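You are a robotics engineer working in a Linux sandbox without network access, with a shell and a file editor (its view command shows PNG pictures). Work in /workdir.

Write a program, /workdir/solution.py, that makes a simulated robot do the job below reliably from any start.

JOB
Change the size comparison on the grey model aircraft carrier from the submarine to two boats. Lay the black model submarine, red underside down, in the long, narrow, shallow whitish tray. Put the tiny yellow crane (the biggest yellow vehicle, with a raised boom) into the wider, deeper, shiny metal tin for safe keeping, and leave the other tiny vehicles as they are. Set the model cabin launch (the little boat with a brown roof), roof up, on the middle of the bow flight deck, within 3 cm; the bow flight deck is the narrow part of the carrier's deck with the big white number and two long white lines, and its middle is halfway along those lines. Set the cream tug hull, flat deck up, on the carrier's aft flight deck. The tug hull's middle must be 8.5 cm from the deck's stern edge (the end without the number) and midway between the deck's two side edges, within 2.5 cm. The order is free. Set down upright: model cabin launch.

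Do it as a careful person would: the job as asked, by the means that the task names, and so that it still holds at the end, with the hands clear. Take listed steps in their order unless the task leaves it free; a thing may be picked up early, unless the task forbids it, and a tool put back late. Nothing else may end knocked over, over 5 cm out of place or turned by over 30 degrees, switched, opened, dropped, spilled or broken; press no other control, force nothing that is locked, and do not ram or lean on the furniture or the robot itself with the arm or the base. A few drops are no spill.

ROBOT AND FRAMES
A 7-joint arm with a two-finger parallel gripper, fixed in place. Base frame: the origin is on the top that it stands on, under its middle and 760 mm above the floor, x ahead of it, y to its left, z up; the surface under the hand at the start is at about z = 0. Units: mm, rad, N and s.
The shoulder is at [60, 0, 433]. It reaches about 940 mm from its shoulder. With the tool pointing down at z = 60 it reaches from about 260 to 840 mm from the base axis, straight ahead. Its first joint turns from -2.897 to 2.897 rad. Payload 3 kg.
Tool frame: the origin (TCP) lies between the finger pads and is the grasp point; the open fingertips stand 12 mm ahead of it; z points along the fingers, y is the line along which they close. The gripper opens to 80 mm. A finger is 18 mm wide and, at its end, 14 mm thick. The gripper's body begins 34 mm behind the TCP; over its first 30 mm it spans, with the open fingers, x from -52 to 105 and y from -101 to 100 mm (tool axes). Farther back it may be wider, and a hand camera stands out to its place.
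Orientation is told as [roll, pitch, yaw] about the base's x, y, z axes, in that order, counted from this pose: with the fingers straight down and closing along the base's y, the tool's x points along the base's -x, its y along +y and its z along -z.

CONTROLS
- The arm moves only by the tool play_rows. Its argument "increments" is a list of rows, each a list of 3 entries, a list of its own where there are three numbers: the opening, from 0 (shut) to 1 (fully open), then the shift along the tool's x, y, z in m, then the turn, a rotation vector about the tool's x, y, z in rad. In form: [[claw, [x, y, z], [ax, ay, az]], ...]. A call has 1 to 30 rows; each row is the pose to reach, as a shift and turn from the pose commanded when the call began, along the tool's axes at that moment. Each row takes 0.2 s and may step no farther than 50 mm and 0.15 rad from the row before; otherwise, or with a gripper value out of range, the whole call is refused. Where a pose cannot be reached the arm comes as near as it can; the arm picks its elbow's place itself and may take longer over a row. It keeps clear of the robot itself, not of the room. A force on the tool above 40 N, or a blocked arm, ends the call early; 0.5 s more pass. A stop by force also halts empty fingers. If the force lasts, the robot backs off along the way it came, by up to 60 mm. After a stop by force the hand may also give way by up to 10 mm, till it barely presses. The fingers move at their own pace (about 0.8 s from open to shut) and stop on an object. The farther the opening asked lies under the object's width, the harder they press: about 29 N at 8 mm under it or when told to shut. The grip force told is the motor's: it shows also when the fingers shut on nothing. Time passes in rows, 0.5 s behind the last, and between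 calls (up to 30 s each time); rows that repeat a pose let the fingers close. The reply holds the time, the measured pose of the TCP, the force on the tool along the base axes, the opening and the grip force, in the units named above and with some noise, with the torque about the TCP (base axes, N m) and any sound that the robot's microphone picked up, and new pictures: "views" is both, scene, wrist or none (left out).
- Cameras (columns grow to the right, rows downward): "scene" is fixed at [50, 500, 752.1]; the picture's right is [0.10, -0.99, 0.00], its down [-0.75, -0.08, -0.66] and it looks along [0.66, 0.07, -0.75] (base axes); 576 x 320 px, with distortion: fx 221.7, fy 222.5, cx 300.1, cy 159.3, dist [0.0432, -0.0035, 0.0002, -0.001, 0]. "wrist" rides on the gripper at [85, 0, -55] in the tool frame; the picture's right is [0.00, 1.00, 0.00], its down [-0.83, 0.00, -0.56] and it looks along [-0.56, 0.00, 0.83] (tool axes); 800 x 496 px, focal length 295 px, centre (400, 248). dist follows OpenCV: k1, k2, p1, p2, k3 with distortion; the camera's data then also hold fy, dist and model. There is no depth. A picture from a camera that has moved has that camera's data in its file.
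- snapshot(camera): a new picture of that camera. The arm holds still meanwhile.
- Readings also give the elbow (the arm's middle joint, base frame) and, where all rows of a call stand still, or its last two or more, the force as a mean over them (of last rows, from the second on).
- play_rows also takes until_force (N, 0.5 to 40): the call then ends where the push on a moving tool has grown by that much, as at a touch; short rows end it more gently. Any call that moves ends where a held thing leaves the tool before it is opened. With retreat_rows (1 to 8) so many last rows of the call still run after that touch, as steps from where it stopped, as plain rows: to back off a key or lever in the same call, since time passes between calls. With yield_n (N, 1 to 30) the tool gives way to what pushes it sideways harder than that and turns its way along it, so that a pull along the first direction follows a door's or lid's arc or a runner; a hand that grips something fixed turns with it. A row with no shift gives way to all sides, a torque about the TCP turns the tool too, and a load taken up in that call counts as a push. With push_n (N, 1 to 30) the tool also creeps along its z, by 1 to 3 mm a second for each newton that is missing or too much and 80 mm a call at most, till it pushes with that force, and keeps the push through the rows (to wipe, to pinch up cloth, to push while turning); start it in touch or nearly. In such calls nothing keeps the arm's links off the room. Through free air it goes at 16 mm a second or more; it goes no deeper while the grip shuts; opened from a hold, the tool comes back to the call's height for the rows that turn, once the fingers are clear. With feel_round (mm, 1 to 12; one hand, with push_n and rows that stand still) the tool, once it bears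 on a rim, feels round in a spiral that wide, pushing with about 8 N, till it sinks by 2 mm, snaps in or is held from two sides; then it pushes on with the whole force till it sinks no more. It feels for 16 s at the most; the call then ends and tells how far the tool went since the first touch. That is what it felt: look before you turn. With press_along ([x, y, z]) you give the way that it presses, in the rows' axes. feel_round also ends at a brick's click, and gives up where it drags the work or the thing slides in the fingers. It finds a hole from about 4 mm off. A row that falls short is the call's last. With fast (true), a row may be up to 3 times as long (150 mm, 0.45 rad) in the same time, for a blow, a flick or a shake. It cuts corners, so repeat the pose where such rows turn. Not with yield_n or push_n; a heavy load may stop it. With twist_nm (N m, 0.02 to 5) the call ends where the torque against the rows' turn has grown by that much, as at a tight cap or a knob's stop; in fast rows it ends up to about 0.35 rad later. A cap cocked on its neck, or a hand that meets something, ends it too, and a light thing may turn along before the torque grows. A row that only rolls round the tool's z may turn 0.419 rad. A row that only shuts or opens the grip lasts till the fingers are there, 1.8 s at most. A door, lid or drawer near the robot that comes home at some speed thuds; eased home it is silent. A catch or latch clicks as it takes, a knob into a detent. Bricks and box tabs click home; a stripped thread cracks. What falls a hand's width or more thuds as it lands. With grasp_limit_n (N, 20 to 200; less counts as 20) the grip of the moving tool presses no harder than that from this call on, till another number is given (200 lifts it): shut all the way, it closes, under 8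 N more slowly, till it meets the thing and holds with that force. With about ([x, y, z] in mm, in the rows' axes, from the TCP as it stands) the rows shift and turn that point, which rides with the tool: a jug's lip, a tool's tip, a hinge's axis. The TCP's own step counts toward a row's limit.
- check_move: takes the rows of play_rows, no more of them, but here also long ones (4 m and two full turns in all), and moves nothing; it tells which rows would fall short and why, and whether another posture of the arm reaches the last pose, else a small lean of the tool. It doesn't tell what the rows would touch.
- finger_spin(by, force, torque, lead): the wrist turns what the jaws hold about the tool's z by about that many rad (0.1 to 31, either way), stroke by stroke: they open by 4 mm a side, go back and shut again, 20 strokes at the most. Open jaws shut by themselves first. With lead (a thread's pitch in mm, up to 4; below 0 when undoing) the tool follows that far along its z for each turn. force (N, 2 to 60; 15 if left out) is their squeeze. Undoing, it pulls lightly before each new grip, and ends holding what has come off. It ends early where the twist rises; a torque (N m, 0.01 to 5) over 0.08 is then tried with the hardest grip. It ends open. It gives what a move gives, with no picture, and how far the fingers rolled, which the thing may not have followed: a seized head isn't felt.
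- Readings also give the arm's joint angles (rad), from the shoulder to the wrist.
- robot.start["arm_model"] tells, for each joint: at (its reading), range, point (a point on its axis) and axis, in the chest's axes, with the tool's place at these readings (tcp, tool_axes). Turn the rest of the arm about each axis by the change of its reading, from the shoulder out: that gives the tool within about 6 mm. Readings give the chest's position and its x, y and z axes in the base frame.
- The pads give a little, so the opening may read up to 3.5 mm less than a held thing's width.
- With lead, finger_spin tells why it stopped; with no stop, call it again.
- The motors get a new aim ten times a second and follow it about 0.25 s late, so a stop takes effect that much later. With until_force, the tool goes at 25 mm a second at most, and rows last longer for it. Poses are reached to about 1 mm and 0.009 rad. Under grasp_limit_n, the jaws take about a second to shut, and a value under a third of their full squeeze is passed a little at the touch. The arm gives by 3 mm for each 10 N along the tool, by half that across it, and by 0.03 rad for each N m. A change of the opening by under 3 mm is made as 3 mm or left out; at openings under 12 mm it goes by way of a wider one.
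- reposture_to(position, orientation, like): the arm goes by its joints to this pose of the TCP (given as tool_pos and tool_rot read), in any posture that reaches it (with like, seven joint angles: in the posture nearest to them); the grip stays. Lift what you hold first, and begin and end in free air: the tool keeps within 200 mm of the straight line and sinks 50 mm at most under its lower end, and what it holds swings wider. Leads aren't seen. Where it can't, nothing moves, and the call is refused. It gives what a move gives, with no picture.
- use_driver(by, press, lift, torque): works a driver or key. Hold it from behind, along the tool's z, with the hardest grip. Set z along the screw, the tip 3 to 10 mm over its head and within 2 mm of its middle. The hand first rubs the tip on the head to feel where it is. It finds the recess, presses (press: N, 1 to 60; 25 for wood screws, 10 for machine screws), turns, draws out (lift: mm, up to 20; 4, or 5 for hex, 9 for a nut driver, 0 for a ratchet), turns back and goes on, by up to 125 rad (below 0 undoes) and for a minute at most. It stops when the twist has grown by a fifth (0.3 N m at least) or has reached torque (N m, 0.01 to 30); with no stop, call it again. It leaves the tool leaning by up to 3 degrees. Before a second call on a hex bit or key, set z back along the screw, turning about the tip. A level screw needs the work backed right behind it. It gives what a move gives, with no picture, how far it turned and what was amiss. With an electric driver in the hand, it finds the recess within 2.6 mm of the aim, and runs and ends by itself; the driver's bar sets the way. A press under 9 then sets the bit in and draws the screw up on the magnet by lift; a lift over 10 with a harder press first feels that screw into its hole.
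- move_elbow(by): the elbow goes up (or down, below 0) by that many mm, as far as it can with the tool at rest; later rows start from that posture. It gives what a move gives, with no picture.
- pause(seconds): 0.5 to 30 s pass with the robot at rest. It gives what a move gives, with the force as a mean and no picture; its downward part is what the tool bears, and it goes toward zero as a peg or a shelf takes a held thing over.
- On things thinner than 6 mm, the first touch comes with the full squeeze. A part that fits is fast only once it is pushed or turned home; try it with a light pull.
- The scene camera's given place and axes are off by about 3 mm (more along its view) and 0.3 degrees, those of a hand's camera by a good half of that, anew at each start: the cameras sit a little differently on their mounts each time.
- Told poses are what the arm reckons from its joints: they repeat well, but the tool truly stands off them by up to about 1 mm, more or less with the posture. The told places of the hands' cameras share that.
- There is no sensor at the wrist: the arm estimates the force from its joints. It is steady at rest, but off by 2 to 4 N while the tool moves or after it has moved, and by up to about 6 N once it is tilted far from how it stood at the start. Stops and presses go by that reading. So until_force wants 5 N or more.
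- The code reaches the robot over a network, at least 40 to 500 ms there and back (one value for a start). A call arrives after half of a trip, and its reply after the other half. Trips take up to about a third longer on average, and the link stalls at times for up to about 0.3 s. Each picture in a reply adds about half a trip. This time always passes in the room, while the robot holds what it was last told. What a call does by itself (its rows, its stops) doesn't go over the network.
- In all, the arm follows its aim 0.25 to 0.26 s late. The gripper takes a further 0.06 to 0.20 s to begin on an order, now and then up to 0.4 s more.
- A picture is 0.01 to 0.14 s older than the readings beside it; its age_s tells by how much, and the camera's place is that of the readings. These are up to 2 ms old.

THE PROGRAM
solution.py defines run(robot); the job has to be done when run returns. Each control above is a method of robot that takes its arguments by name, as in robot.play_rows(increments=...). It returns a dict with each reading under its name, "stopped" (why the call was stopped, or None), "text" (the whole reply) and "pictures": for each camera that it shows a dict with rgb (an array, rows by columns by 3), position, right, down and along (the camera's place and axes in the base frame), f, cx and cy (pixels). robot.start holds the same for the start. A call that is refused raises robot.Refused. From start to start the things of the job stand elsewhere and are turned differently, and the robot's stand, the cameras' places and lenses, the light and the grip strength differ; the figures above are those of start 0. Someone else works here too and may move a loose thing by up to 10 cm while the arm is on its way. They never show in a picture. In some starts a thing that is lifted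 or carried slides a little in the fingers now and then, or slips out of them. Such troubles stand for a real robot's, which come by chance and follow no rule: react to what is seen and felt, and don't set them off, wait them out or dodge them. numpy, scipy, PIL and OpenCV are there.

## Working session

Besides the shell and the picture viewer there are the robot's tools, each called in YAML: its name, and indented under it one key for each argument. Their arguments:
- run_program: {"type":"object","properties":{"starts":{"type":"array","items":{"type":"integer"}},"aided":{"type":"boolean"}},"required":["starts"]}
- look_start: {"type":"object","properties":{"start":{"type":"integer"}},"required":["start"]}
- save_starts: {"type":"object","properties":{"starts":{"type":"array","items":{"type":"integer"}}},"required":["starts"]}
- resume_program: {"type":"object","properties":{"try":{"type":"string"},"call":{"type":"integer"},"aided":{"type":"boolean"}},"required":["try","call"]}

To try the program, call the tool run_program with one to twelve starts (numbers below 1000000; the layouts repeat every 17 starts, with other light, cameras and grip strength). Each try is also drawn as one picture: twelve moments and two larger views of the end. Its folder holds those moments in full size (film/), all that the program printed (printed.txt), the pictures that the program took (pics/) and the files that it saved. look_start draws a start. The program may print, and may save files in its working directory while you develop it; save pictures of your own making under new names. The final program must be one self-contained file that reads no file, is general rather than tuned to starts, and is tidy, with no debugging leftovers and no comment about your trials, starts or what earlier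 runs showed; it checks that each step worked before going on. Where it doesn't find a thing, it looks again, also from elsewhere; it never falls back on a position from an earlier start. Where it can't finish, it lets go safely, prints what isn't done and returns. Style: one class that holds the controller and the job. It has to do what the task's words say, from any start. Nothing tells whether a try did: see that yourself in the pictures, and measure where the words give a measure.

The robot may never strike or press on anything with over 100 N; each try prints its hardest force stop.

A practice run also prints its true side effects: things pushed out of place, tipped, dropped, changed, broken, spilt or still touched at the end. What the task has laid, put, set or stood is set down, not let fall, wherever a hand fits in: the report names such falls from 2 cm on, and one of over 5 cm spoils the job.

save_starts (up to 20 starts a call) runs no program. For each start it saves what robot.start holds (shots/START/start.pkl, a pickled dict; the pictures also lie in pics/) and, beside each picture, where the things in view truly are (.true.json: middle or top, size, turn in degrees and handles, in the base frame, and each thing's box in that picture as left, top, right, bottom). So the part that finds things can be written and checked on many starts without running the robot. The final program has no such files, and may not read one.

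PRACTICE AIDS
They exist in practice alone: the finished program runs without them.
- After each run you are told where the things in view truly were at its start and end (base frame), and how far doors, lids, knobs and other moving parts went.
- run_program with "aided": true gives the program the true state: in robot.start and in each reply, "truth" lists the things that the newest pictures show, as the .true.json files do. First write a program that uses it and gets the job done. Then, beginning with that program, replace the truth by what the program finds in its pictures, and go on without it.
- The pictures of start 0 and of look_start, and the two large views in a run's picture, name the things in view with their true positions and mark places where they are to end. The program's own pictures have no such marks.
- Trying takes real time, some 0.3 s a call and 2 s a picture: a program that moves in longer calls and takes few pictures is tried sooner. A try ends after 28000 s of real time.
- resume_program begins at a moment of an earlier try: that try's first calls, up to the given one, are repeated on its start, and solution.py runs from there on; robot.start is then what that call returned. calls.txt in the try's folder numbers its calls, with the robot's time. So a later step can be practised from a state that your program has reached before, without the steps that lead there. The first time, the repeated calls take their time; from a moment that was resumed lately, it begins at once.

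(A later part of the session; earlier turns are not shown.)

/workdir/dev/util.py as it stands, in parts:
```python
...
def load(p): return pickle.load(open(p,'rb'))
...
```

```bash
cd /workdir/dev; sed -n 740,1032p final.py; cat wrap.py; cat mk.sh; cat summ.py; cat show.py; cat replay.py
```

```text
            self.missed.discard(name)
        self.places[name] = place
        if name == 'submarine':
            self.submarine_roll = self.measure_roll(place, self.view, 3)[0]
        if name == 'crane' and place[2] == DECK_Z:
            carrier = self.places['carrier']
            self.vehicles = [np.r_[spot[:3], carrier[3]]
                             for spot in self.yellow_spots(self.view, place[:2] - 200, place[:2] + 200, DECK_Z)
                             if self.support(spot) == DECK_Z and norm(spot[:2] - place[:2]) > 9
                             and norm(DECK_PATCHES - within(carrier, spot)[:2], axis=1).min() > 9]

    def track(self, name):
        """Measures a thing's place anew in the last view; tells whether it is still about where it was."""
        before = self.places[name]
        flips = (0, np.pi) if name in ('crane', 'tug') else (0,)
        place, score = max((self.refine(name, before + [0, 0, 0, flip], self.view) for flip in flips), key=lambda fit: fit[1])
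        there = score >= SIGHTS[name].seen and norm(place[:2] - before[:2]) < 10
        if there and name != 'carrier':  # a part of the carrier tells its place less well than the whole
            self.places[name] = np.r_[place[:3], before[3] + wrap(2 * (place[3] - before[3])) / 2]
        return there

    def survey(self):
        """Measures the camera's mount and finds all things roughly."""
        self.look_round((-15, 15, 45, 75), np.pi / 2)
        self.camera_offset = np.median([self.camera_offset_in(view) for view in self.overview], 0)
        for view in self.overview:
            view.eye += view.axes.T @ CAMERA_AXES @ self.camera_offset
        for name in ('carrier', 'tray', 'tin', 'tug', 'launch'):
            for place in self.search_overview(name)[:1]:
                self.places[name] = place
        self.locate('carrier')
        for name in ('submarine', 'crane'):
            for place in self.search_deck(name)[:1]:
                self.note(name, place)

    # ------------------------------------------------------------------------------------------ plans

    def grasp_pose(self, place, grip, flip, pitch):
        pose = self.pose(placed(place, [grip.along, 0, 0]), 0, pitch, place[3] + grip.turn + flip)
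        return pose + UP * (grip.tip + FINGERTIP * np.cos(pitch) + 9 * abs(np.sin(pitch)) - (1 if pitch else 0))

    def carried(self, pose, place, goal):
        """The tool's pose once a thing that it took at one place stands at another."""
        return self.pose(placed(goal, within(place, pose)), pose[3], pose[4], pose[5] + goal[3] - place[3])

    @staticmethod
    def as_load(name, place, grasp):
        """A thing in the fingers, with points of its parts in the tool's frame."""
        parts = [(placed(place, skin([solid[:4] + (0, solid[4])], 6)) - grasp[:3]) @ attitude(grasp) for solid in SOLIDS[name]]
        return SimpleNamespace(name=name, place=place, grasp=grasp, parts=parts)

    def bare_spots(self, name):
        """Plain places on the bench, between the known things, where a thing can be put down for a new grip."""
        known = np.vstack([placed(place, box(*SOLIDS[thing][0][:4], 0, 0)) for thing, place in self.places.items()])
        bench, relief = cv2.convexHull(np.float32(known[:, :2])), self.relief(10, [name])
        x0, x1, y0, y1, _ = SOLIDS[name][0]
        area, spots = skin([(x0 - 12, x1 + 12, y0 - 28, y1 + 28, 0, 0)], 3), []
        for azimuth in np.radians(np.arange(-60, 100, 3)):
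            for radius in range(360, 601, 30):
                spot = np.r_[self.centre + radius * np.array([np.cos(azimuth), np.sin(azimuth)]), 0, azimuth]
                points = placed(spot, area)
                if cv2.pointPolygonTest(bench, spot[:2].tolist(), False) < 0 or self.heights(relief, points).any():
                    continue
                for view in self.overview:
                    pixels = self.project(view, points)
                    if self.sample(view.free, pixels).all():
                        colours = self.sample(view.log, pixels)
                        unevenness = np.percentile(np.abs(colours - np.median(colours, 0)), 99.5)
                        spots.append((spot, 100 * unevenness + 0.02 * norm(spot[:2] - self.places[name][:2])))
        return sorted(spots, key=lambda spot: spot[1])[:4]

    def goals(self, name, target):
        """Places where a thing may end at its target, each with a cost."""
        if target == 'bench':
            return [(spot + [0, 0, 0, flip], cost) for spot, cost in self.bare_spots(name) for flip in (0, np.pi)]
        base = self.places[target]
        if target != 'carrier':
            turns = (0, np.pi) if target == 'tray' else np.arange(8) * np.pi / 4
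            return [(np.r_[base[:2], FLOOR_Z, base[3] + turn], 2 * abs(np.sin(turn))) for turn in turns]
        turns = np.radians([0, -20, 20, -40, 40, -60, 60] if name == 'launch' else [0])
        return [(np.r_[placed(base, DECK_GOALS[name] - [back, 0, 0]), base[3] + flip + turn], 1.2 * back + 9 * abs(turn))
                for flip in (0, np.pi) for turn in turns for back in ((0, 6) if name == 'launch' else (0,))]

    def crowding(self, reliefs, pose, opening):
        """A cost that grows as the hand comes near other things; infinite where it would touch them."""
        for_hand, for_fingers, roomy = reliefs
        fingers = self.fingers(opening)
        room = self.clearance(for_hand, pose, HAND)
        if room < 4 or self.clearance(for_fingers, pose, fingers) < -1.5:
            return np.inf
        lowest = pose[2] + (HAND @ attitude(pose)[2]).min()
        return max(15 - room, 0) + 0.7 * max(CLUTTER_Z - lowest, 0) + 10 * (self.clearance(roomy, pose, fingers) < -1.5)

    def plan(self, name, target, dearest):
        """The easiest way to take a thing and set it down at a target, as (grip, flip, pitch, goal), or None."""
        place, skipped = self.places[name], [name] if target == 'carrier' else [name, target]
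        reliefs = np.maximum(self.relief(4, [name]), self.relief(0)), self.relief(1, skipped), self.relief(4, skipped)
        base = skin([SOLIDS[name][0][:4] + (0, 0)], 4)
        goals = [(goal, cost) for goal, cost in self.goals(name, target)
                 if self.heights(reliefs[1], placed(goal, base)).max() <= goal[2]]
        takes = sorted((grip.cost + 20 * abs(pitch), grip, flip, pitch) for grip in GRIPS[name]
                       for flip in (0, np.pi) for pitch in PITCHES if (name, grip) not in self.blocked_grips)
        options = []
        for cost, grip, flip, pitch in takes:
            bound = options[7][0] if len(options) > 7 else dearest
            if cost > bound:
                break
            grasp = self.grasp_pose(place, grip, flip, pitch)
            cost += self.crowding(reliefs, grasp, grip.opening)
            if cost < bound:
                cost += self.strain(grasp) + 0.3 * self.strain(grasp + 80 * UP)
            ends = []
            for goal, extra in goals if cost < bound else []:
                end = self.carried(grasp, place, goal)
                total = cost + extra + self.crowding(reliefs, end, WIDTHS[name][1] + 5) + abs(end[5] - grasp[5])
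                if total < bound:
                    ends.append((total + self.strain(end), grasp, end, (grip, flip, pitch, goal)))
            options += [end for end in sorted(ends, key=lambda end: end[0])[:2] if end[0] < bound]
            options.sort(key=lambda option: option[0])
        for _, grasp, end, choice in options[:8]:
            there = self.paced(self.route(self.here(), grasp + 80 * UP, None), 60)
            across = self.paced(self.route(grasp, end, self.as_load(name, place, grasp)), 60)
            if self.in_reach(there[::4] + [grasp + 80 * UP, grasp] + across[::3] + [end]):
                return choice
        return None

    # ------------------------------------------------------------------------------------------ handling

    def pick(self, name, grip, flip, pitch):
        """Comes down on a thing in stages, measuring it anew at each, and takes it."""
        self.opening = grip.opening
        self.travel(self.grasp_pose(self.places[name], grip, flip, pitch) + 80 * UP)
        for height, step in ((32, 5), (0, 4), (None, None)):
            self.snapshot()
            if not self.track(name) and name not in self.missed:
                self.missed.add(name)  # if a look from above finds it unmoved, that look is trusted
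                raise RuntimeError('it does not show where it was')
            if step and not self.shift(self.grasp_pose(self.places[name], grip, flip, pitch) + height * UP, step, until_force=7):
                self.blocked_grips.add((name, grip))
                raise RuntimeError('something is in the way of the hand')
        self.set_opening(0.0, grasp_limit_n=24)
        if not WIDTHS[name][0] < self.state['gripper_width'] < WIDTHS[name][1]:
            self.blocked_grips.add((name, grip))
            self.set_opening(grip.opening)
            raise RuntimeError('the fingers did not get hold of it')
        grasp, place = self.here(), self.places[name]
        if name != 'crane':  # the fingers have drawn it to their middle and into line
            across = attitude(grasp)[:, 1]
            place = np.r_[place[:3] + across * ((grasp[:3] - place[:3]) @ across), grasp[5] - flip - grip.turn]
        self.load = self.as_load(name, place, grasp)
        if not self.shift(grasp + 35 * UP, 10):
            raise RuntimeError('it does not lift freely')

    def bring_over(self, target, goal):
        """Carries the load over its goal and makes sure of the target there; gives the goal as then measured."""
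        for _ in range(3):
            self.travel(self.carried(self.load.grasp, self.load.place, goal) + 50 * UP)
            if target == 'bench':
                return goal
            before = self.places[target]
            self.snapshot()
            seen = self.track(target)
            if not seen:
                self.locate(target)
            now = self.places[target]
            if target != 'carrier':  # tray and tin look the same from both ends
                now[3] = before[3] + wrap(2 * (now[3] - before[3])) / 2
            goal = np.r_[placed(now, within(before, goal)), goal[3] + now[3] - before[3]]
            if seen or norm(now[:2] - before[:2]) < 3:
                self.travel(self.carried(self.load.grasp, self.load.place, goal) + 50 * UP)
                return goal
        raise RuntimeError(f'the {target} does not stay in one place')

    def set_down(self, goal):
        """Lowers the load until it stands, which is earlier if it has slid down in the fingers, and lets go."""
        end = self.carried(self.load.grasp, self.load.place, goal) + 0.3 * UP
        self.shift(end + 22 * UP, 8)
        for _ in range(2):
            if self.shift(end, 1.6, until_force=6) or self.here()[2] - end[2] < 8:
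                break
        if self.here()[2] - end[2] > 14:
            raise RuntimeError('something is in the way under it')
        self.places[self.load.name] = goal
        self.release()

    def release(self):
        name, self.load = self.load.name, None
        width = self.state['gripper_width']
        if name == 'submarine':  # the tray leaves the fingers no room to open until they are above its rim
            self.set_opening(width + 3.1)
            self.shift(self.here() + 8 * UP, 4)
        self.set_opening(width + 12)
        self.rise(60)

    def transfer(self, name):
        """Moves a thing to its target or, where no one grip serves both ends, to a bare spot on the bench."""
        ways = [(TARGETS[name], 55), ('bench', 110), (TARGETS[name], 250), ('bench', 250)]
        if name == 'submarine' and abs(self.submarine_roll) > np.radians(55):
            ways = ways[1::2]
        for target, dearest in ways:
            choice = self.plan(name, target, dearest)
            if choice:
                self.pick(name, *choice[:3])
                self.set_down(self.bring_over(target, choice[3]))
                return
        self.blocked_grips.clear()
        raise RuntimeError('the hand finds no room to take it and set it down')

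    def roll_upright(self):
        """Rolls the submarine onto its keel, with the shut fingertips on its back."""
        place = self.places['submarine']
        stroke = 2 * HULL_RADIUS * self.submarine_roll * np.r_[turn_z(place[3])[:, 1], 0, 0, 0]
        back = placed(place, [-10, 0, 2 * HULL_RADIUS + FINGERTIP])
        start = min((self.pose(back, 0, 0, place[3] + flip) for flip in (0, np.pi)), key=self.strain) - stroke / 4
        self.opening = 0.0
        self.travel(start + 50 * UP)
        self.shift(start + 8 * UP, 5, until_force=7)
        if self.shift(start - 4 * UP, 1, until_force=5) or self.here()[2] > start[2] + 6:
            raise RuntimeError('the fingertips did not meet its back')
        touch = self.here() - 0.8 * UP
        self.play([touch, touch] + self.paced([touch, touch + stroke], 2) + [touch + stroke] * 2)
        self.shift(self.here() + 6 * UP, 2)
        self.rise(50)

    def let_go(self):
        """Puts a load back where it came from, or else down where it is, and takes the hand up and away."""
        if self.load:
            try:
                self.set_down(self.bring_over('bench', self.load.place))
            except (RuntimeError, self.robot.Refused):
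                if self.load:
                    now, name = self.here(), self.load.name
                    self.places[name] = np.r_[now[:2], np.nan_to_num(self.support(now)), self.places[name][3]]
                    self.shift(now - UP * (now[2] - FINGERTIP), 4, until_force=6)
                if self.load:
                    self.release()
        if self.clearance(self.relief(5), self.here(), self.fingers(self.opening)) < 40:
            self.rise(60)

    # ------------------------------------------------------------------------------------------ the job

    def at_goal(self, name):
        target = TARGETS[name]
        if target not in self.places:
            return False
        off = within(self.places[target], self.places[name])
        if target == 'carrier':
            return norm(off - DECK_GOALS[name]) < 17
        if target == 'tin':
            return self.covers('tin', self.places[name])
        skew = abs(np.sin(self.places[name][3] - self.places[target][3]))
        return abs(off[0]) < 15 and abs(off[1]) + 60 * skew < 19

    def settle(self, name):
        """Works on one thing until a fresh look shows it as it is to end; tells whether it came to that."""
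        target = TARGETS[name]
        for attempts_left in reversed(range(9)):
            try:
                self.locate(name)
                if not (self.at_goal(name) and self.track(target)):
                    self.locate(target)
                there = self.at_goal(name)
                roll = abs(self.submarine_roll) if name == 'submarine' else 0
                askew = roll > np.radians(12 if there else 55) and self.places[name][2] < DECK_Z
                if there and not askew:
                    return True
                if attempts_left:
                    self.roll_upright() if askew else self.transfer(name)
            except (RuntimeError, LookupError, self.robot.Refused) as trouble:
                print(f'{name}: {trouble}')
                self.let_go()
                if isinstance(trouble, LookupError):
                    break
        return False

    def run(self):
        undone = list(TARGETS)
        try:
            self.survey()
            for name in TARGETS:
                self.settle(name)
            undone = [name for name in TARGETS if not self.settle(name)]
        except (RuntimeError, LookupError, self.robot.Refused) as trouble:
            print(f'Cannot go on: {trouble}')
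            self.let_go()
        for name in undone:
            print(f'Not done: the {name} is not in its place at the {TARGETS[name]}.')
        if not undone:
            print('Done: submarine in the tray, crane in the tin, launch on the bow deck, tug hull on the aft deck.')


def run(robot):
    CarrierJob(robot).run()


# ======================= development wrapper =======================
import pickle as _pk, time as _tm, sys as _sys, traceback as _tb
_NAMES = {'submarine': 'model submarine', 'crane': 'tiny crash crane', 'launch': 'model cabin launch', 'tug': 'tug hull', 'tray': 'weighing tray', 'tin': 'offcut tin'}
class _Spy:
    def __init__(s, robot):
        s.r = robot; s.start = robot.start; s.Refused = robot.Refused; s.truth = {}; s.job = None; s.log = []; s.clock = 0; s.npic = 0
        s.take(robot.start)
    def say(s, *a): print('%6.1f' % s.clock, *a, file=open('say.txt', 'a'))
    def take(s, rep):
        s.clock = rep.get('clock', s.clock)
        for t in rep.get('truth') or []:
            if 'size' not in t: continue
            key = t['name'] + ('/top' if 'top' in t else ''); old = s.truth.get(key)
            if old and s.job and s.job.load is None and 'sprue' not in key and 'tractor' not in key and np.abs(np.subtract(t.get('centre', t.get('top')), old.get('centre', old.get('top')))).max() > 3:
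                s.say('   TRUTH moved', key, old.get('centre', old.get('top')), old['yaw'], '->', t.get('centre', t.get('top')), t['yaw'], t.get('tilt'))
            s.truth[key] = t
    def __getattr__(s, k):
        f = getattr(s.r, k)
        def g(**kw):
            rep = f(**kw); s.take(rep)
            if rep.get('stopped'): s.say('   STOP', rep['stopped'][:70], rep['tool_pos'], rep['ft_force'], rep['gripper_width'], rep.get('sound'))
            elif rep.get('sound'): s.say('   SOUND', rep['sound'])
            if k == 'check_move' and 'every row is in reach' not in rep['text']: s.say('   check', rep['text'][:150].replace('\n', ';'))
            if k == 'reposture_to': s.say('   REPOSTURE', kw)
            if k == 'snapshot':
                j = s.job; fr = _sys._getframe(2); tag = []
                while fr and len(tag) < 12:
                    n = fr.f_code.co_name
                    if n in ('locate', 'pick', 'look_round', 'bring_over'): tag.append(n + ':' + str(fr.f_locals.get('target', fr.f_locals.get('name', ''))) + (':%s' % fr.f_locals.get('height') if n == 'pick' else '')); break
                    fr = fr.f_back
                s.npic += 1
                s.log.append({'tag': tag[0] if tag else '', 'pic': {a: b for a, b in rep['pictures']['wrist'].items() if a != 'rgb'}, 'state': {a: b for a, b in j.state.items() if a not in ('pictures', 'truth')},
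                              'truth': dict(s.truth), 'load': j.load and vars(j.load), 'places': {a: b.copy() for a, b in j.places.items()}, 'offset': j.camera_offset})
                _pk.dump(s.log, open('log.pkl', 'wb'))
            return rep
        return g
    def err(s, name, p):
        try:
            if name == 'carrier':
                t = s.truth['aft flight deck/top']; yaw = np.radians(t['yaw'] + 180); tp = np.r_[placed(np.r_[t['top'], yaw], [189, 2, 0]), yaw]
            elif name == 'tray':
                t = s.truth['weighing tray/top']; tp = np.r_[t['top'][:2], 0, np.radians(t['yaw'])]
            else:
                t = s.truth[_NAMES[name]]; tp = np.r_[t['centre'][:2], t['foot_top_z'][0], np.radians(t['yaw'] + {'submarine': 180, 'tug': 180, 'crane': 207}.get(name, 0))]
        except KeyError: return ''
        return 'err %s %d° tilt %s' % (within(tp, p).round(1), np.degrees(wrap(p[3] - tp[3])), t.get('tilt'))
class _Dev(CarrierJob):
    def search(s, name, views, middle, half):
        t0 = _tm.process_time(); r = super().search(name, views, middle, half)
        s.robot.say('search#%d' % s.robot.npic, name, len(views), *(['%.2f' % r[0][0], r[0][1].round(2), s.robot.err(name, r[0][1])] if r else ['none']),
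                    'rival', ['%.2f' % a for a, p in r[1:] if norm(p[:2] - r[0][1][:2]) > 15][:2], 'cpu %.1f' % (_tm.process_time() - t0))
        return r
    def track(s, name):
        p, sc = s.refine(name, s.places[name], s.view); d = norm(p[:2] - s.places[name][:2]); r = super().track(name)
        s.robot.say('track#%d' % s.robot.npic, name, r, '%.2f' % sc, 'd %.1f' % d, s.robot.err(name, p)); return r
    def note(s, name, place):
        super().note(name, place)
        if name == 'submarine': s.robot.say('   roll %d' % np.degrees(s.submarine_roll))
        if name == 'crane' and place[2] > 50: s.robot.say('   vehicles', [within(s.places['carrier'], v)[:2].round().tolist() for v in s.vehicles], 'crane', within(s.places['carrier'], place).round())
    def plan(s, name, target, dearest):
        t0 = _tm.process_time(); r = super().plan(name, target, dearest)
        s.robot.say('plan', name, target, dearest, r and (np.round(r[0], 1), round(r[1]), round(np.degrees(r[2])), r[3].round(1)), 'cpu %.1f' % (_tm.process_time() - t0)); return r
    def release(s):
        s.robot.say('release', s.here().round(1), 'w', s.state['gripper_width'], 'F', s.state['ft_force']); super().release()
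    def roll_upright(s):
        s.robot.say('ROLL_UPRIGHT'); super().roll_upright()
    def unwind(s, pose):
        s.robot.say('UNWIND', pose.round(2), s.state['text'].replace('\n', ';')[:500]); super().unwind(pose)
    def let_go(s):
        s.robot.say('LET_GO', repr(_sys.exc_info()[1]), s.load and s.load.name); super().let_go()
def run(robot):
    np.set_printoptions(suppress=True, linewidth=200)
    spy = _Spy(robot); spy.job = _Dev(spy); spy.job.run()
#!/bin/sh
cd /workdir/dev; if [ "$1" = pure ]; then cp final.py ../solution.py; else cat final.py wrap.py $1 > ../solution.py; fi
python -c "import ast;ast.parse(open('/workdir/solution.py').read())"
import sys,glob,re,os
from collections import defaultdict
S=defaultdict(list)
for d in sorted(sum([glob.glob('/workdir/runs/%s_*'%a) for a in sys.argv[1:]],[])):
    if not os.path.exists(d+'/say.txt'): continue
    L=open(d+'/say.txt').read().splitlines(); print('==',d[14:],L[-1][:6])
    for l in L:
        m=re.match(r'\s*\S+ search#\d+ (\w+) (\d+) (\S+) \[.*?\] (?:err \[\s*(\S+)\s+(\S+)\s+(\S+)\s*\] (\S+)° tilt \S+)?\s*rival (\[.*?\])',l)
        t=re.match(r'\s*\S+ track#\d+ (\w+) (\w+) (\S+) d (\S+)',l)
        if m:
            bad=m[4] and (abs(float(m[4]))>8 or abs(float(m[5]))>4); riv=[float(x) for x in eval(m[8])]
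            k=(m[1],'survey' if m[2]!='1' else 'close')
            if bad: print('  BAD',l[:170])
            else: S[k].append((float(m[3]),riv[0] if riv else 0))
        elif t:
            if t[2]=='False': print('  ',l[:150])
            else: S[t[1],'track'].append((float(t[3]),0))
        elif re.search('STOP|LET_GO|ROLL_UP|UNWIND|REPOS|SOUND|check|TRUTH|none|bench|None cpu',l): print('  ',l[:170].replace('stopped in row','row').replace('the force on the tool changed by as much as was ask','touch'))
        elif re.search(r' roll -?\d\d',l): print('  ',l)
for k in sorted(S): print(k,'min',sorted(a for a,b in S[k])[:3],'rival',sorted(b for a,b in S[k])[-2:] if k[1]!='track' else '')
from replay import *; from util import *
def overlay(j,v,name,p,im,col=(0,255,0)):
    if name=='crane': pts=np.vstack([q for _,q in F.PAINT['crane']])
    else: pts=j.outline(F.OUTLINES[name],p,v,4)[0]
    return j.project(v,F.placed(p,pts))
def crop(j,v,name,p,r=None,size=400,dots=True):
    uv=overlay(j,v,name,p,None); c=(uv.min(0)+uv.max(0))/2; r=r or (uv.max(0)-uv.min(0)).max()/2+15; s=size/2/r
    im=cv2.warpAffine(v.rgb//np.where(v.free>0,1,2).astype(np.uint8)[...,None],np.array([[s,0,s*(r-c[0])],[0,s,s*(r-c[1])]]),(size,size),flags=cv2.INTER_CUBIC)
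    if dots:
        for q in (uv-c+r)*s: cv2.circle(im,tuple(np.round(q).astype(int).tolist()),1,(0,255,0),-1)
    return im
if __name__=='__main__':
    L=runlog(sys.argv[1]); j=job(); ims=[]
    for a in sys.argv[2:]:
        k,*name=a.split(':'); e=L[int(k)-1]; v=view(j,e)
        ims.append(crop(j,v,name[0],j.refine(name[0],j.places[name[0]],v)[0]) if name else v.rgb)
    save('/tmp/a.png',grid(ims,4 if name else 2))
import pickle, numpy as np, importlib, sys
from types import SimpleNamespace
from data import *
import final as F
np.set_printoptions(suppress=True, linewidth=200, precision=2)
class Mock:
    Refused=KeyError
    def __init__(s, n=0): s.start = pickle.load(open(f'/workdir/shots/{n%17}/start.pkl','rb'))
    def check_move(s, increments): return {'text':'every row is in reach'}
    def snapshot(s, camera): return {'pictures':{'wrist':s.pic}}
def job(n=0): return F.CarrierJob(Mock(n))
def view(j,e):
    j.robot.pic=pic(e); j.state=e['state']; j.load=SimpleNamespace(**e['load']) if e.get('load') else None
    if j.load and not hasattr(j.load,'parts'): j.load=j.as_load(j.load.name,j.load.place,j.load.grasp)
    if 'offset' in e: j.camera_offset=e['offset']
    if 'places' in e: j.places={k:v.copy() for k,v in e['places'].items()}
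    v=j.snapshot(); v.rgb=j.robot.pic['rgb']; return v
```

```bash
cd /workdir/runs; ls | tail -20; for d in 008_* 010_*; do echo $d; grep -m1 release $d/say.txt; done; cat 010_*6/say.txt | head -60
```

```text
007_start15
007_start18
007_start21
007_start23
007_start24
007_start26
007_start27
007_start28
007_start29
007_start30
007_start33
008_start0
008_start8
009_start0
010_start1
010_start13
010_start15
010_start30
010_start5
010_start6
008_start0
  63.6 release [323.9 161.1  21.1   0.   -0.    1.6] w 17.3 F [0.6, -0.2, -0.1]
008_start8
 109.2 release [403.5 -48.1  23.9  -0.   -0.    1.1] w 17.1 F [-0.2, 0.6, 3.6]
010_start1
  92.4 release [319.7 145.6  21.8  -0.    0.    1.5] w 17.4 F [-2.2, 1.5, -0.2]
010_start13
  71.0 release [331.1 -93.9  24.   -0.   -0.    0.9] w 17.2 F [0.9, 0.3, 0.1]
010_start15
  66.7 release [271.8 231.4  20.9   0.   -0.    1.6] w 17.3 F [-0.7, 0.1, 1.0]
010_start30
  75.1 release [332.  -95.5  25.4  -0.   -0.    0.9] w 17.1 F [-0.6, 1.2, 0.3]
010_start5
  70.8 release [311.3 -71.5  20.9   0.    0.    0.9] w 17.4 F [0.5, -1.3, -0.2]
010_start6
 112.7 release [310.3 214.2  23.1  -0.    0.5   1.6] w 17.4 F [1.3, -0.9, 1.9]
  10.6 search#4 carrier 4 0.87 [637.47 453.37  82.     1.57] err [-0.6 -1.5  0. ] 0° tilt None rival ['0.20'] cpu 1.4
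  10.6 search#4 tray 4 0.66 [311.58 199.57   0.     1.56] err [0.4 1.6 0. ] 179° tilt None rival ['0.35', '0.35'] cpu 4.5
  10.6 search#4 tin 4 0.74 [344.97 458.31   0.     1.23] err [-1.9  1.4  0. ] -179° tilt 0 rival ['0.54', '0.52'] cpu 2.9
  10.6 search#4 tug 4 0.89 [371.93 650.76   0.     1.64] err [ 0.7 -1.   0. ] 0° tilt 0 rival ['0.65', '0.60'] cpu 3.7
  10.6 search#4 launch 4 0.79 [234.74 554.91   0.     1.58] err [-3.9  1.7  0. ] -179° tilt 0 rival ['0.57', '0.50'] cpu 2.1
  28.4 search#5 carrier 1 0.89 [638.11 452.91  82.     1.57] err [-1.1 -2.1  0. ] 0° tilt None rival ['0.15'] cpu 0.7
  28.4 search#5 submarine 1 0.79 [620.41 262.48  82.     1.62] err [-2.6 -1.3  0. ] 0° tilt 0 rival ['0.23', '0.07'] cpu 3.4
  28.4    roll 0
  28.4 search#5 crane 1 0.79 [625.21 436.89  82.     1.94] err [-2.  -1.5  0. ] -5° tilt 0 rival ['0.12', '-0.15'] cpu 0.6
  28.4    vehicles [[35.0, -3.0], [69.0, 10.0]] crane [-16.  13.   0.]
  36.1 search#6 submarine 1 0.76 [619.72 263.39  82.     1.62] err [-1.6 -0.6  0. ] 0° tilt 0 rival ['0.21', '0.09'] cpu 3.1
  36.1    roll 0
  41.9 search#7 tray 1 0.80 [310.54 198.35   0.     1.57] err [1.6 0.5 0. ] 179° tilt None rival ['0.56', '0.38'] cpu 0.4
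  41.9 plan submarine tray 55 (array([ 6. ,  0. ,  4.5, 34. ,  0. ]), 0, 0, array([310.5, 198.4,   4. ,   1.6])) cpu 0.3
  45.4    TRUTH moved model submarine [619.0, 265.0, 99.0] -87.0 -> [649.0, 316.0, 99.0] -86.0 23
  45.4    TRUTH moved model submarine [649.0, 316.0, 99.0] -86.0 -> [653.0, 324.0, 99.0] -87.0 12
  45.4 track#8 submarine False 0.00 d 2.1 err [-56.7  36.7   2. ] 0° tilt 12
  45.4 LET_GO RuntimeError('it does not show where it was') None
  47.8    TRUTH moved model submarine [653.0, 324.0, 99.0] -87.0 -> [660.0, 348.0, 99.0] -89.0 2
  47.8 search#9 submarine 1 0.73 [661.12 346.51  82.     1.6 ] err [-1.5 -1.1  0. ] 0° tilt 2 rival ['0.27', '0.14'] cpu 3.1
  52.4 search#10 submarine 1 0.68 [660.61 346.13  82.     1.6 ] err [-1.9 -0.6  0. ] 0° tilt 2 rival ['0.37', '0.16'] cpu 3.0
  52.4    roll -3
  58.5 search#11 tray 1 0.79 [310.99 198.75   0.     1.57] err [1.3 1.  0. ] 179° tilt None rival ['0.47', '0.41'] cpu 0.5
  58.5 plan submarine tray 55 (array([-16. ,   0. ,   4.5,  34. ,   6. ]), 3, 30, array([311. , 198.7,   4. ,   4.7])) cpu 0.3
  68.0 track#12 submarine True 0.61 d 1.4 err [-0.5 -0.7  0. ] 0° tilt 2
  71.0 track#13 submarine True 0.68 d 0.7 err [-1.1 -0.6  0. ] 0° tilt 2
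  73.6 track#14 submarine False 0.22 d 3.3 err [ 2.1 -0.3  0. ] 0° tilt 2
  73.6 LET_GO RuntimeError('it does not show where it was') None
  79.3 search#15 submarine 1 0.68 [660.   347.44  82.     1.59] err [-0.6  0.   0. ] 0° tilt 2 rival ['0.26', '0.15'] cpu 3.0
  79.3    roll -3
  85.2 search#16 tray 1 0.77 [308.71 199.12   0.     1.57] err [ 0.9 -1.3  0. ] 179° tilt None rival ['0.60', '0.43'] cpu 0.4
  85.2 plan submarine tray 55 (array([-16. ,   0. ,   4.5,  34. ,   6. ]), 3, 30, array([308.7, 199.1,   4. ,   4.7])) cpu 0.3
  89.7 track#17 submarine True 0.60 d 0.8 err [-0.8 -0.7  0. ] 0° tilt 2
  92.6 track#18 submarine True 0.67 d 0.3 err [-1.1 -0.5  0. ] 0° tilt 2
  95.4 track#19 submarine False 0.13 d 3.2 err [ 2.1 -0.4  0. ] 0° tilt 2
 106.5 track#20 tray True 0.95 d 1.6 err [1.5 0.3 0. ] 179° tilt None
 112.7 release [310.3 214.2  23.1  -0.    0.5   1.6] w 17.4 F [1.3, -0.9, 1.9]
 115.6    TRUTH moved model submarine [310.0, 198.0, 21.0] 90.0 -> [310.0, 197.0, 30.0] 90.0 2
 116.7    TRUTH moved model submarine [310.0, 197.0, 30.0] 90.0 -> [310.0, 198.0, 21.0] 90.0 1
 119.9 search#21 submarine 1 0.77 [309.54 196.98   4.     4.71] err [ 1.  -0.5  0. ] 0° tilt 1 rival ['0.00'] cpu 2.1
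 119.9    roll 0
 119.9 track#21 tray True 0.80 d 0.7 err [0.9 0.5 0. ] 179° tilt None
 124.9 search#22 crane 1 0.92 [624.37 437.42  82.     1.95] err [-1.1 -1.   0. ] -5° tilt 0 rival ['0.29', '-0.08'] cpu 1.0
 124.9    vehicles [[35.0, -2.0], [41.0, 15.0], [70.0, 11.0]] crane [-16.  14.   0.]
 128.5 search#23 tin 1 0.65 [343.14 458.23   0.     1.21] err [-1.2 -0.3  0. ] 179° tilt 0 rival ['0.48', '0.37'] cpu 0.3
 128.5 plan crane tin 55 (array([-1. ,  0. ,  2.5, 23. ,  0. ]), 0, 10, array([343.1, 458.2,   4. ,   1.2])) cpu 0.1
 131.5 track#24 crane True 0.87 d 2.1 err [-3.1 -0.5  0. ] -5° tilt 0
 134.4 track#25 crane True 0.86 d 1.1 err [-2.  -0.5  0. ] -1° tilt 0
 137.2 track#26 crane True 0.71 d 0.0 err [-2.  -0.5  0. ] -1° tilt 0
 143.6 track#27 tin True 0.78 d 1.4 err [0.1 0.2 0. ] -179° tilt 0
 149.8 release [342.9 456.3  18.8  -0.    0.2   1.2] w 6.4 F [1.3, 0.2, 0.8]
 154.7 search#28 crane 1 0.96 [343.94 456.95   4.     1.27] err [-2.  -0.5  0. ] 0° tilt 0 rival [] cpu 0.1
 154.7 track#28 tin True 0.48 d 0.8 err [-0.1 -0.6  0. ] -179° tilt 0
 156.6 search#29 launch 1 0.85 [233.22 554.56   0.     1.57] err [-3.6  0.2  0. ] -179° tilt 0 rival ['0.30', '0.26'] cpu 0.1
 161.1 search#30 carrier 1 0.89 [637.49 452.8   82.     1.57] err [-1.2 -1.5  0. ] 0° tilt None rival ['0.14'] cpu 0.6
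 161.1 plan launch carrier 55 (array([ 0. ,  0. ,  2.5, 36. ,  0. ]), 0, 35, array([654. , 625.8,  82. ,   4. ])) cpu 5.5
 170.9 track#31 launch True 0.84 d 0.4 err [-3.4  0.6  0. ] -179° tilt 0
 173.9 track#32 launch True 0.88 d 0.3 err [-3.7  0.4  0. ] -179° tilt 0
 176.6 track#33 launch True 0.89 d 0.2 err [-3.7  0.5  0. ] 179° tilt 0
 185.4 track#34 carrier True 0.86 d 1.6 err [ 0.2 -0.8  0. ] 0° tilt None
```

```bash
cd /workdir/runs/010_start6; ls; grep -n -E "^ *[0-9]+" calls.txt | sed -n 55,80p; python3 - <<'E'
import pickle
L=pickle.load(open('log.pkl','rb'))
print(L[0]['truth'].get('weighing tray/top'))
print(L[0]['truth'].get('weighing tray'))
E
```

```text
calls.txt
film
film.png
log.pkl
pics
printed.txt
say.txt
solution.py
55:55 118.7 s play_rows
56:56 119.9 s play_rows
57:57 120.0 s snapshot
58:58 124.9 s play_rows
59:59 125.0 s snapshot
60:60 128.5 s play_rows
61:61 128.6 s snapshot
62:62 129.1 s check_move
63:63 131.5 s play_rows
64:64 131.6 s snapshot
65:65 134.4 s play_rows
66:66 134.5 s snapshot
67:67 137.2 s play_rows
68:68 137.2 s snapshot
69:69 139.1 s play_rows
70:70 140.7 s play_rows
71:71 143.6 s play_rows
72:72 143.6 s snapshot
73:73 144.6 s play_rows
74:74 146.2 s play_rows
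75:75 149.8 s play_rows
76:76 150.9 s play_rows
77:77 152.9 s play_rows
78:78 154.7 s play_rows
79:79 154.8 s snapshot
80:80 156.6 s play_rows
{'name': 'weighing tray', 'top': [310.0, 200.0, 1.0], 'size': [172.0, 48.0], 'yaw': -90.0}
None
```

```bash
cd /workdir/dev; ./mk.sh
```

```text
(no output)
```

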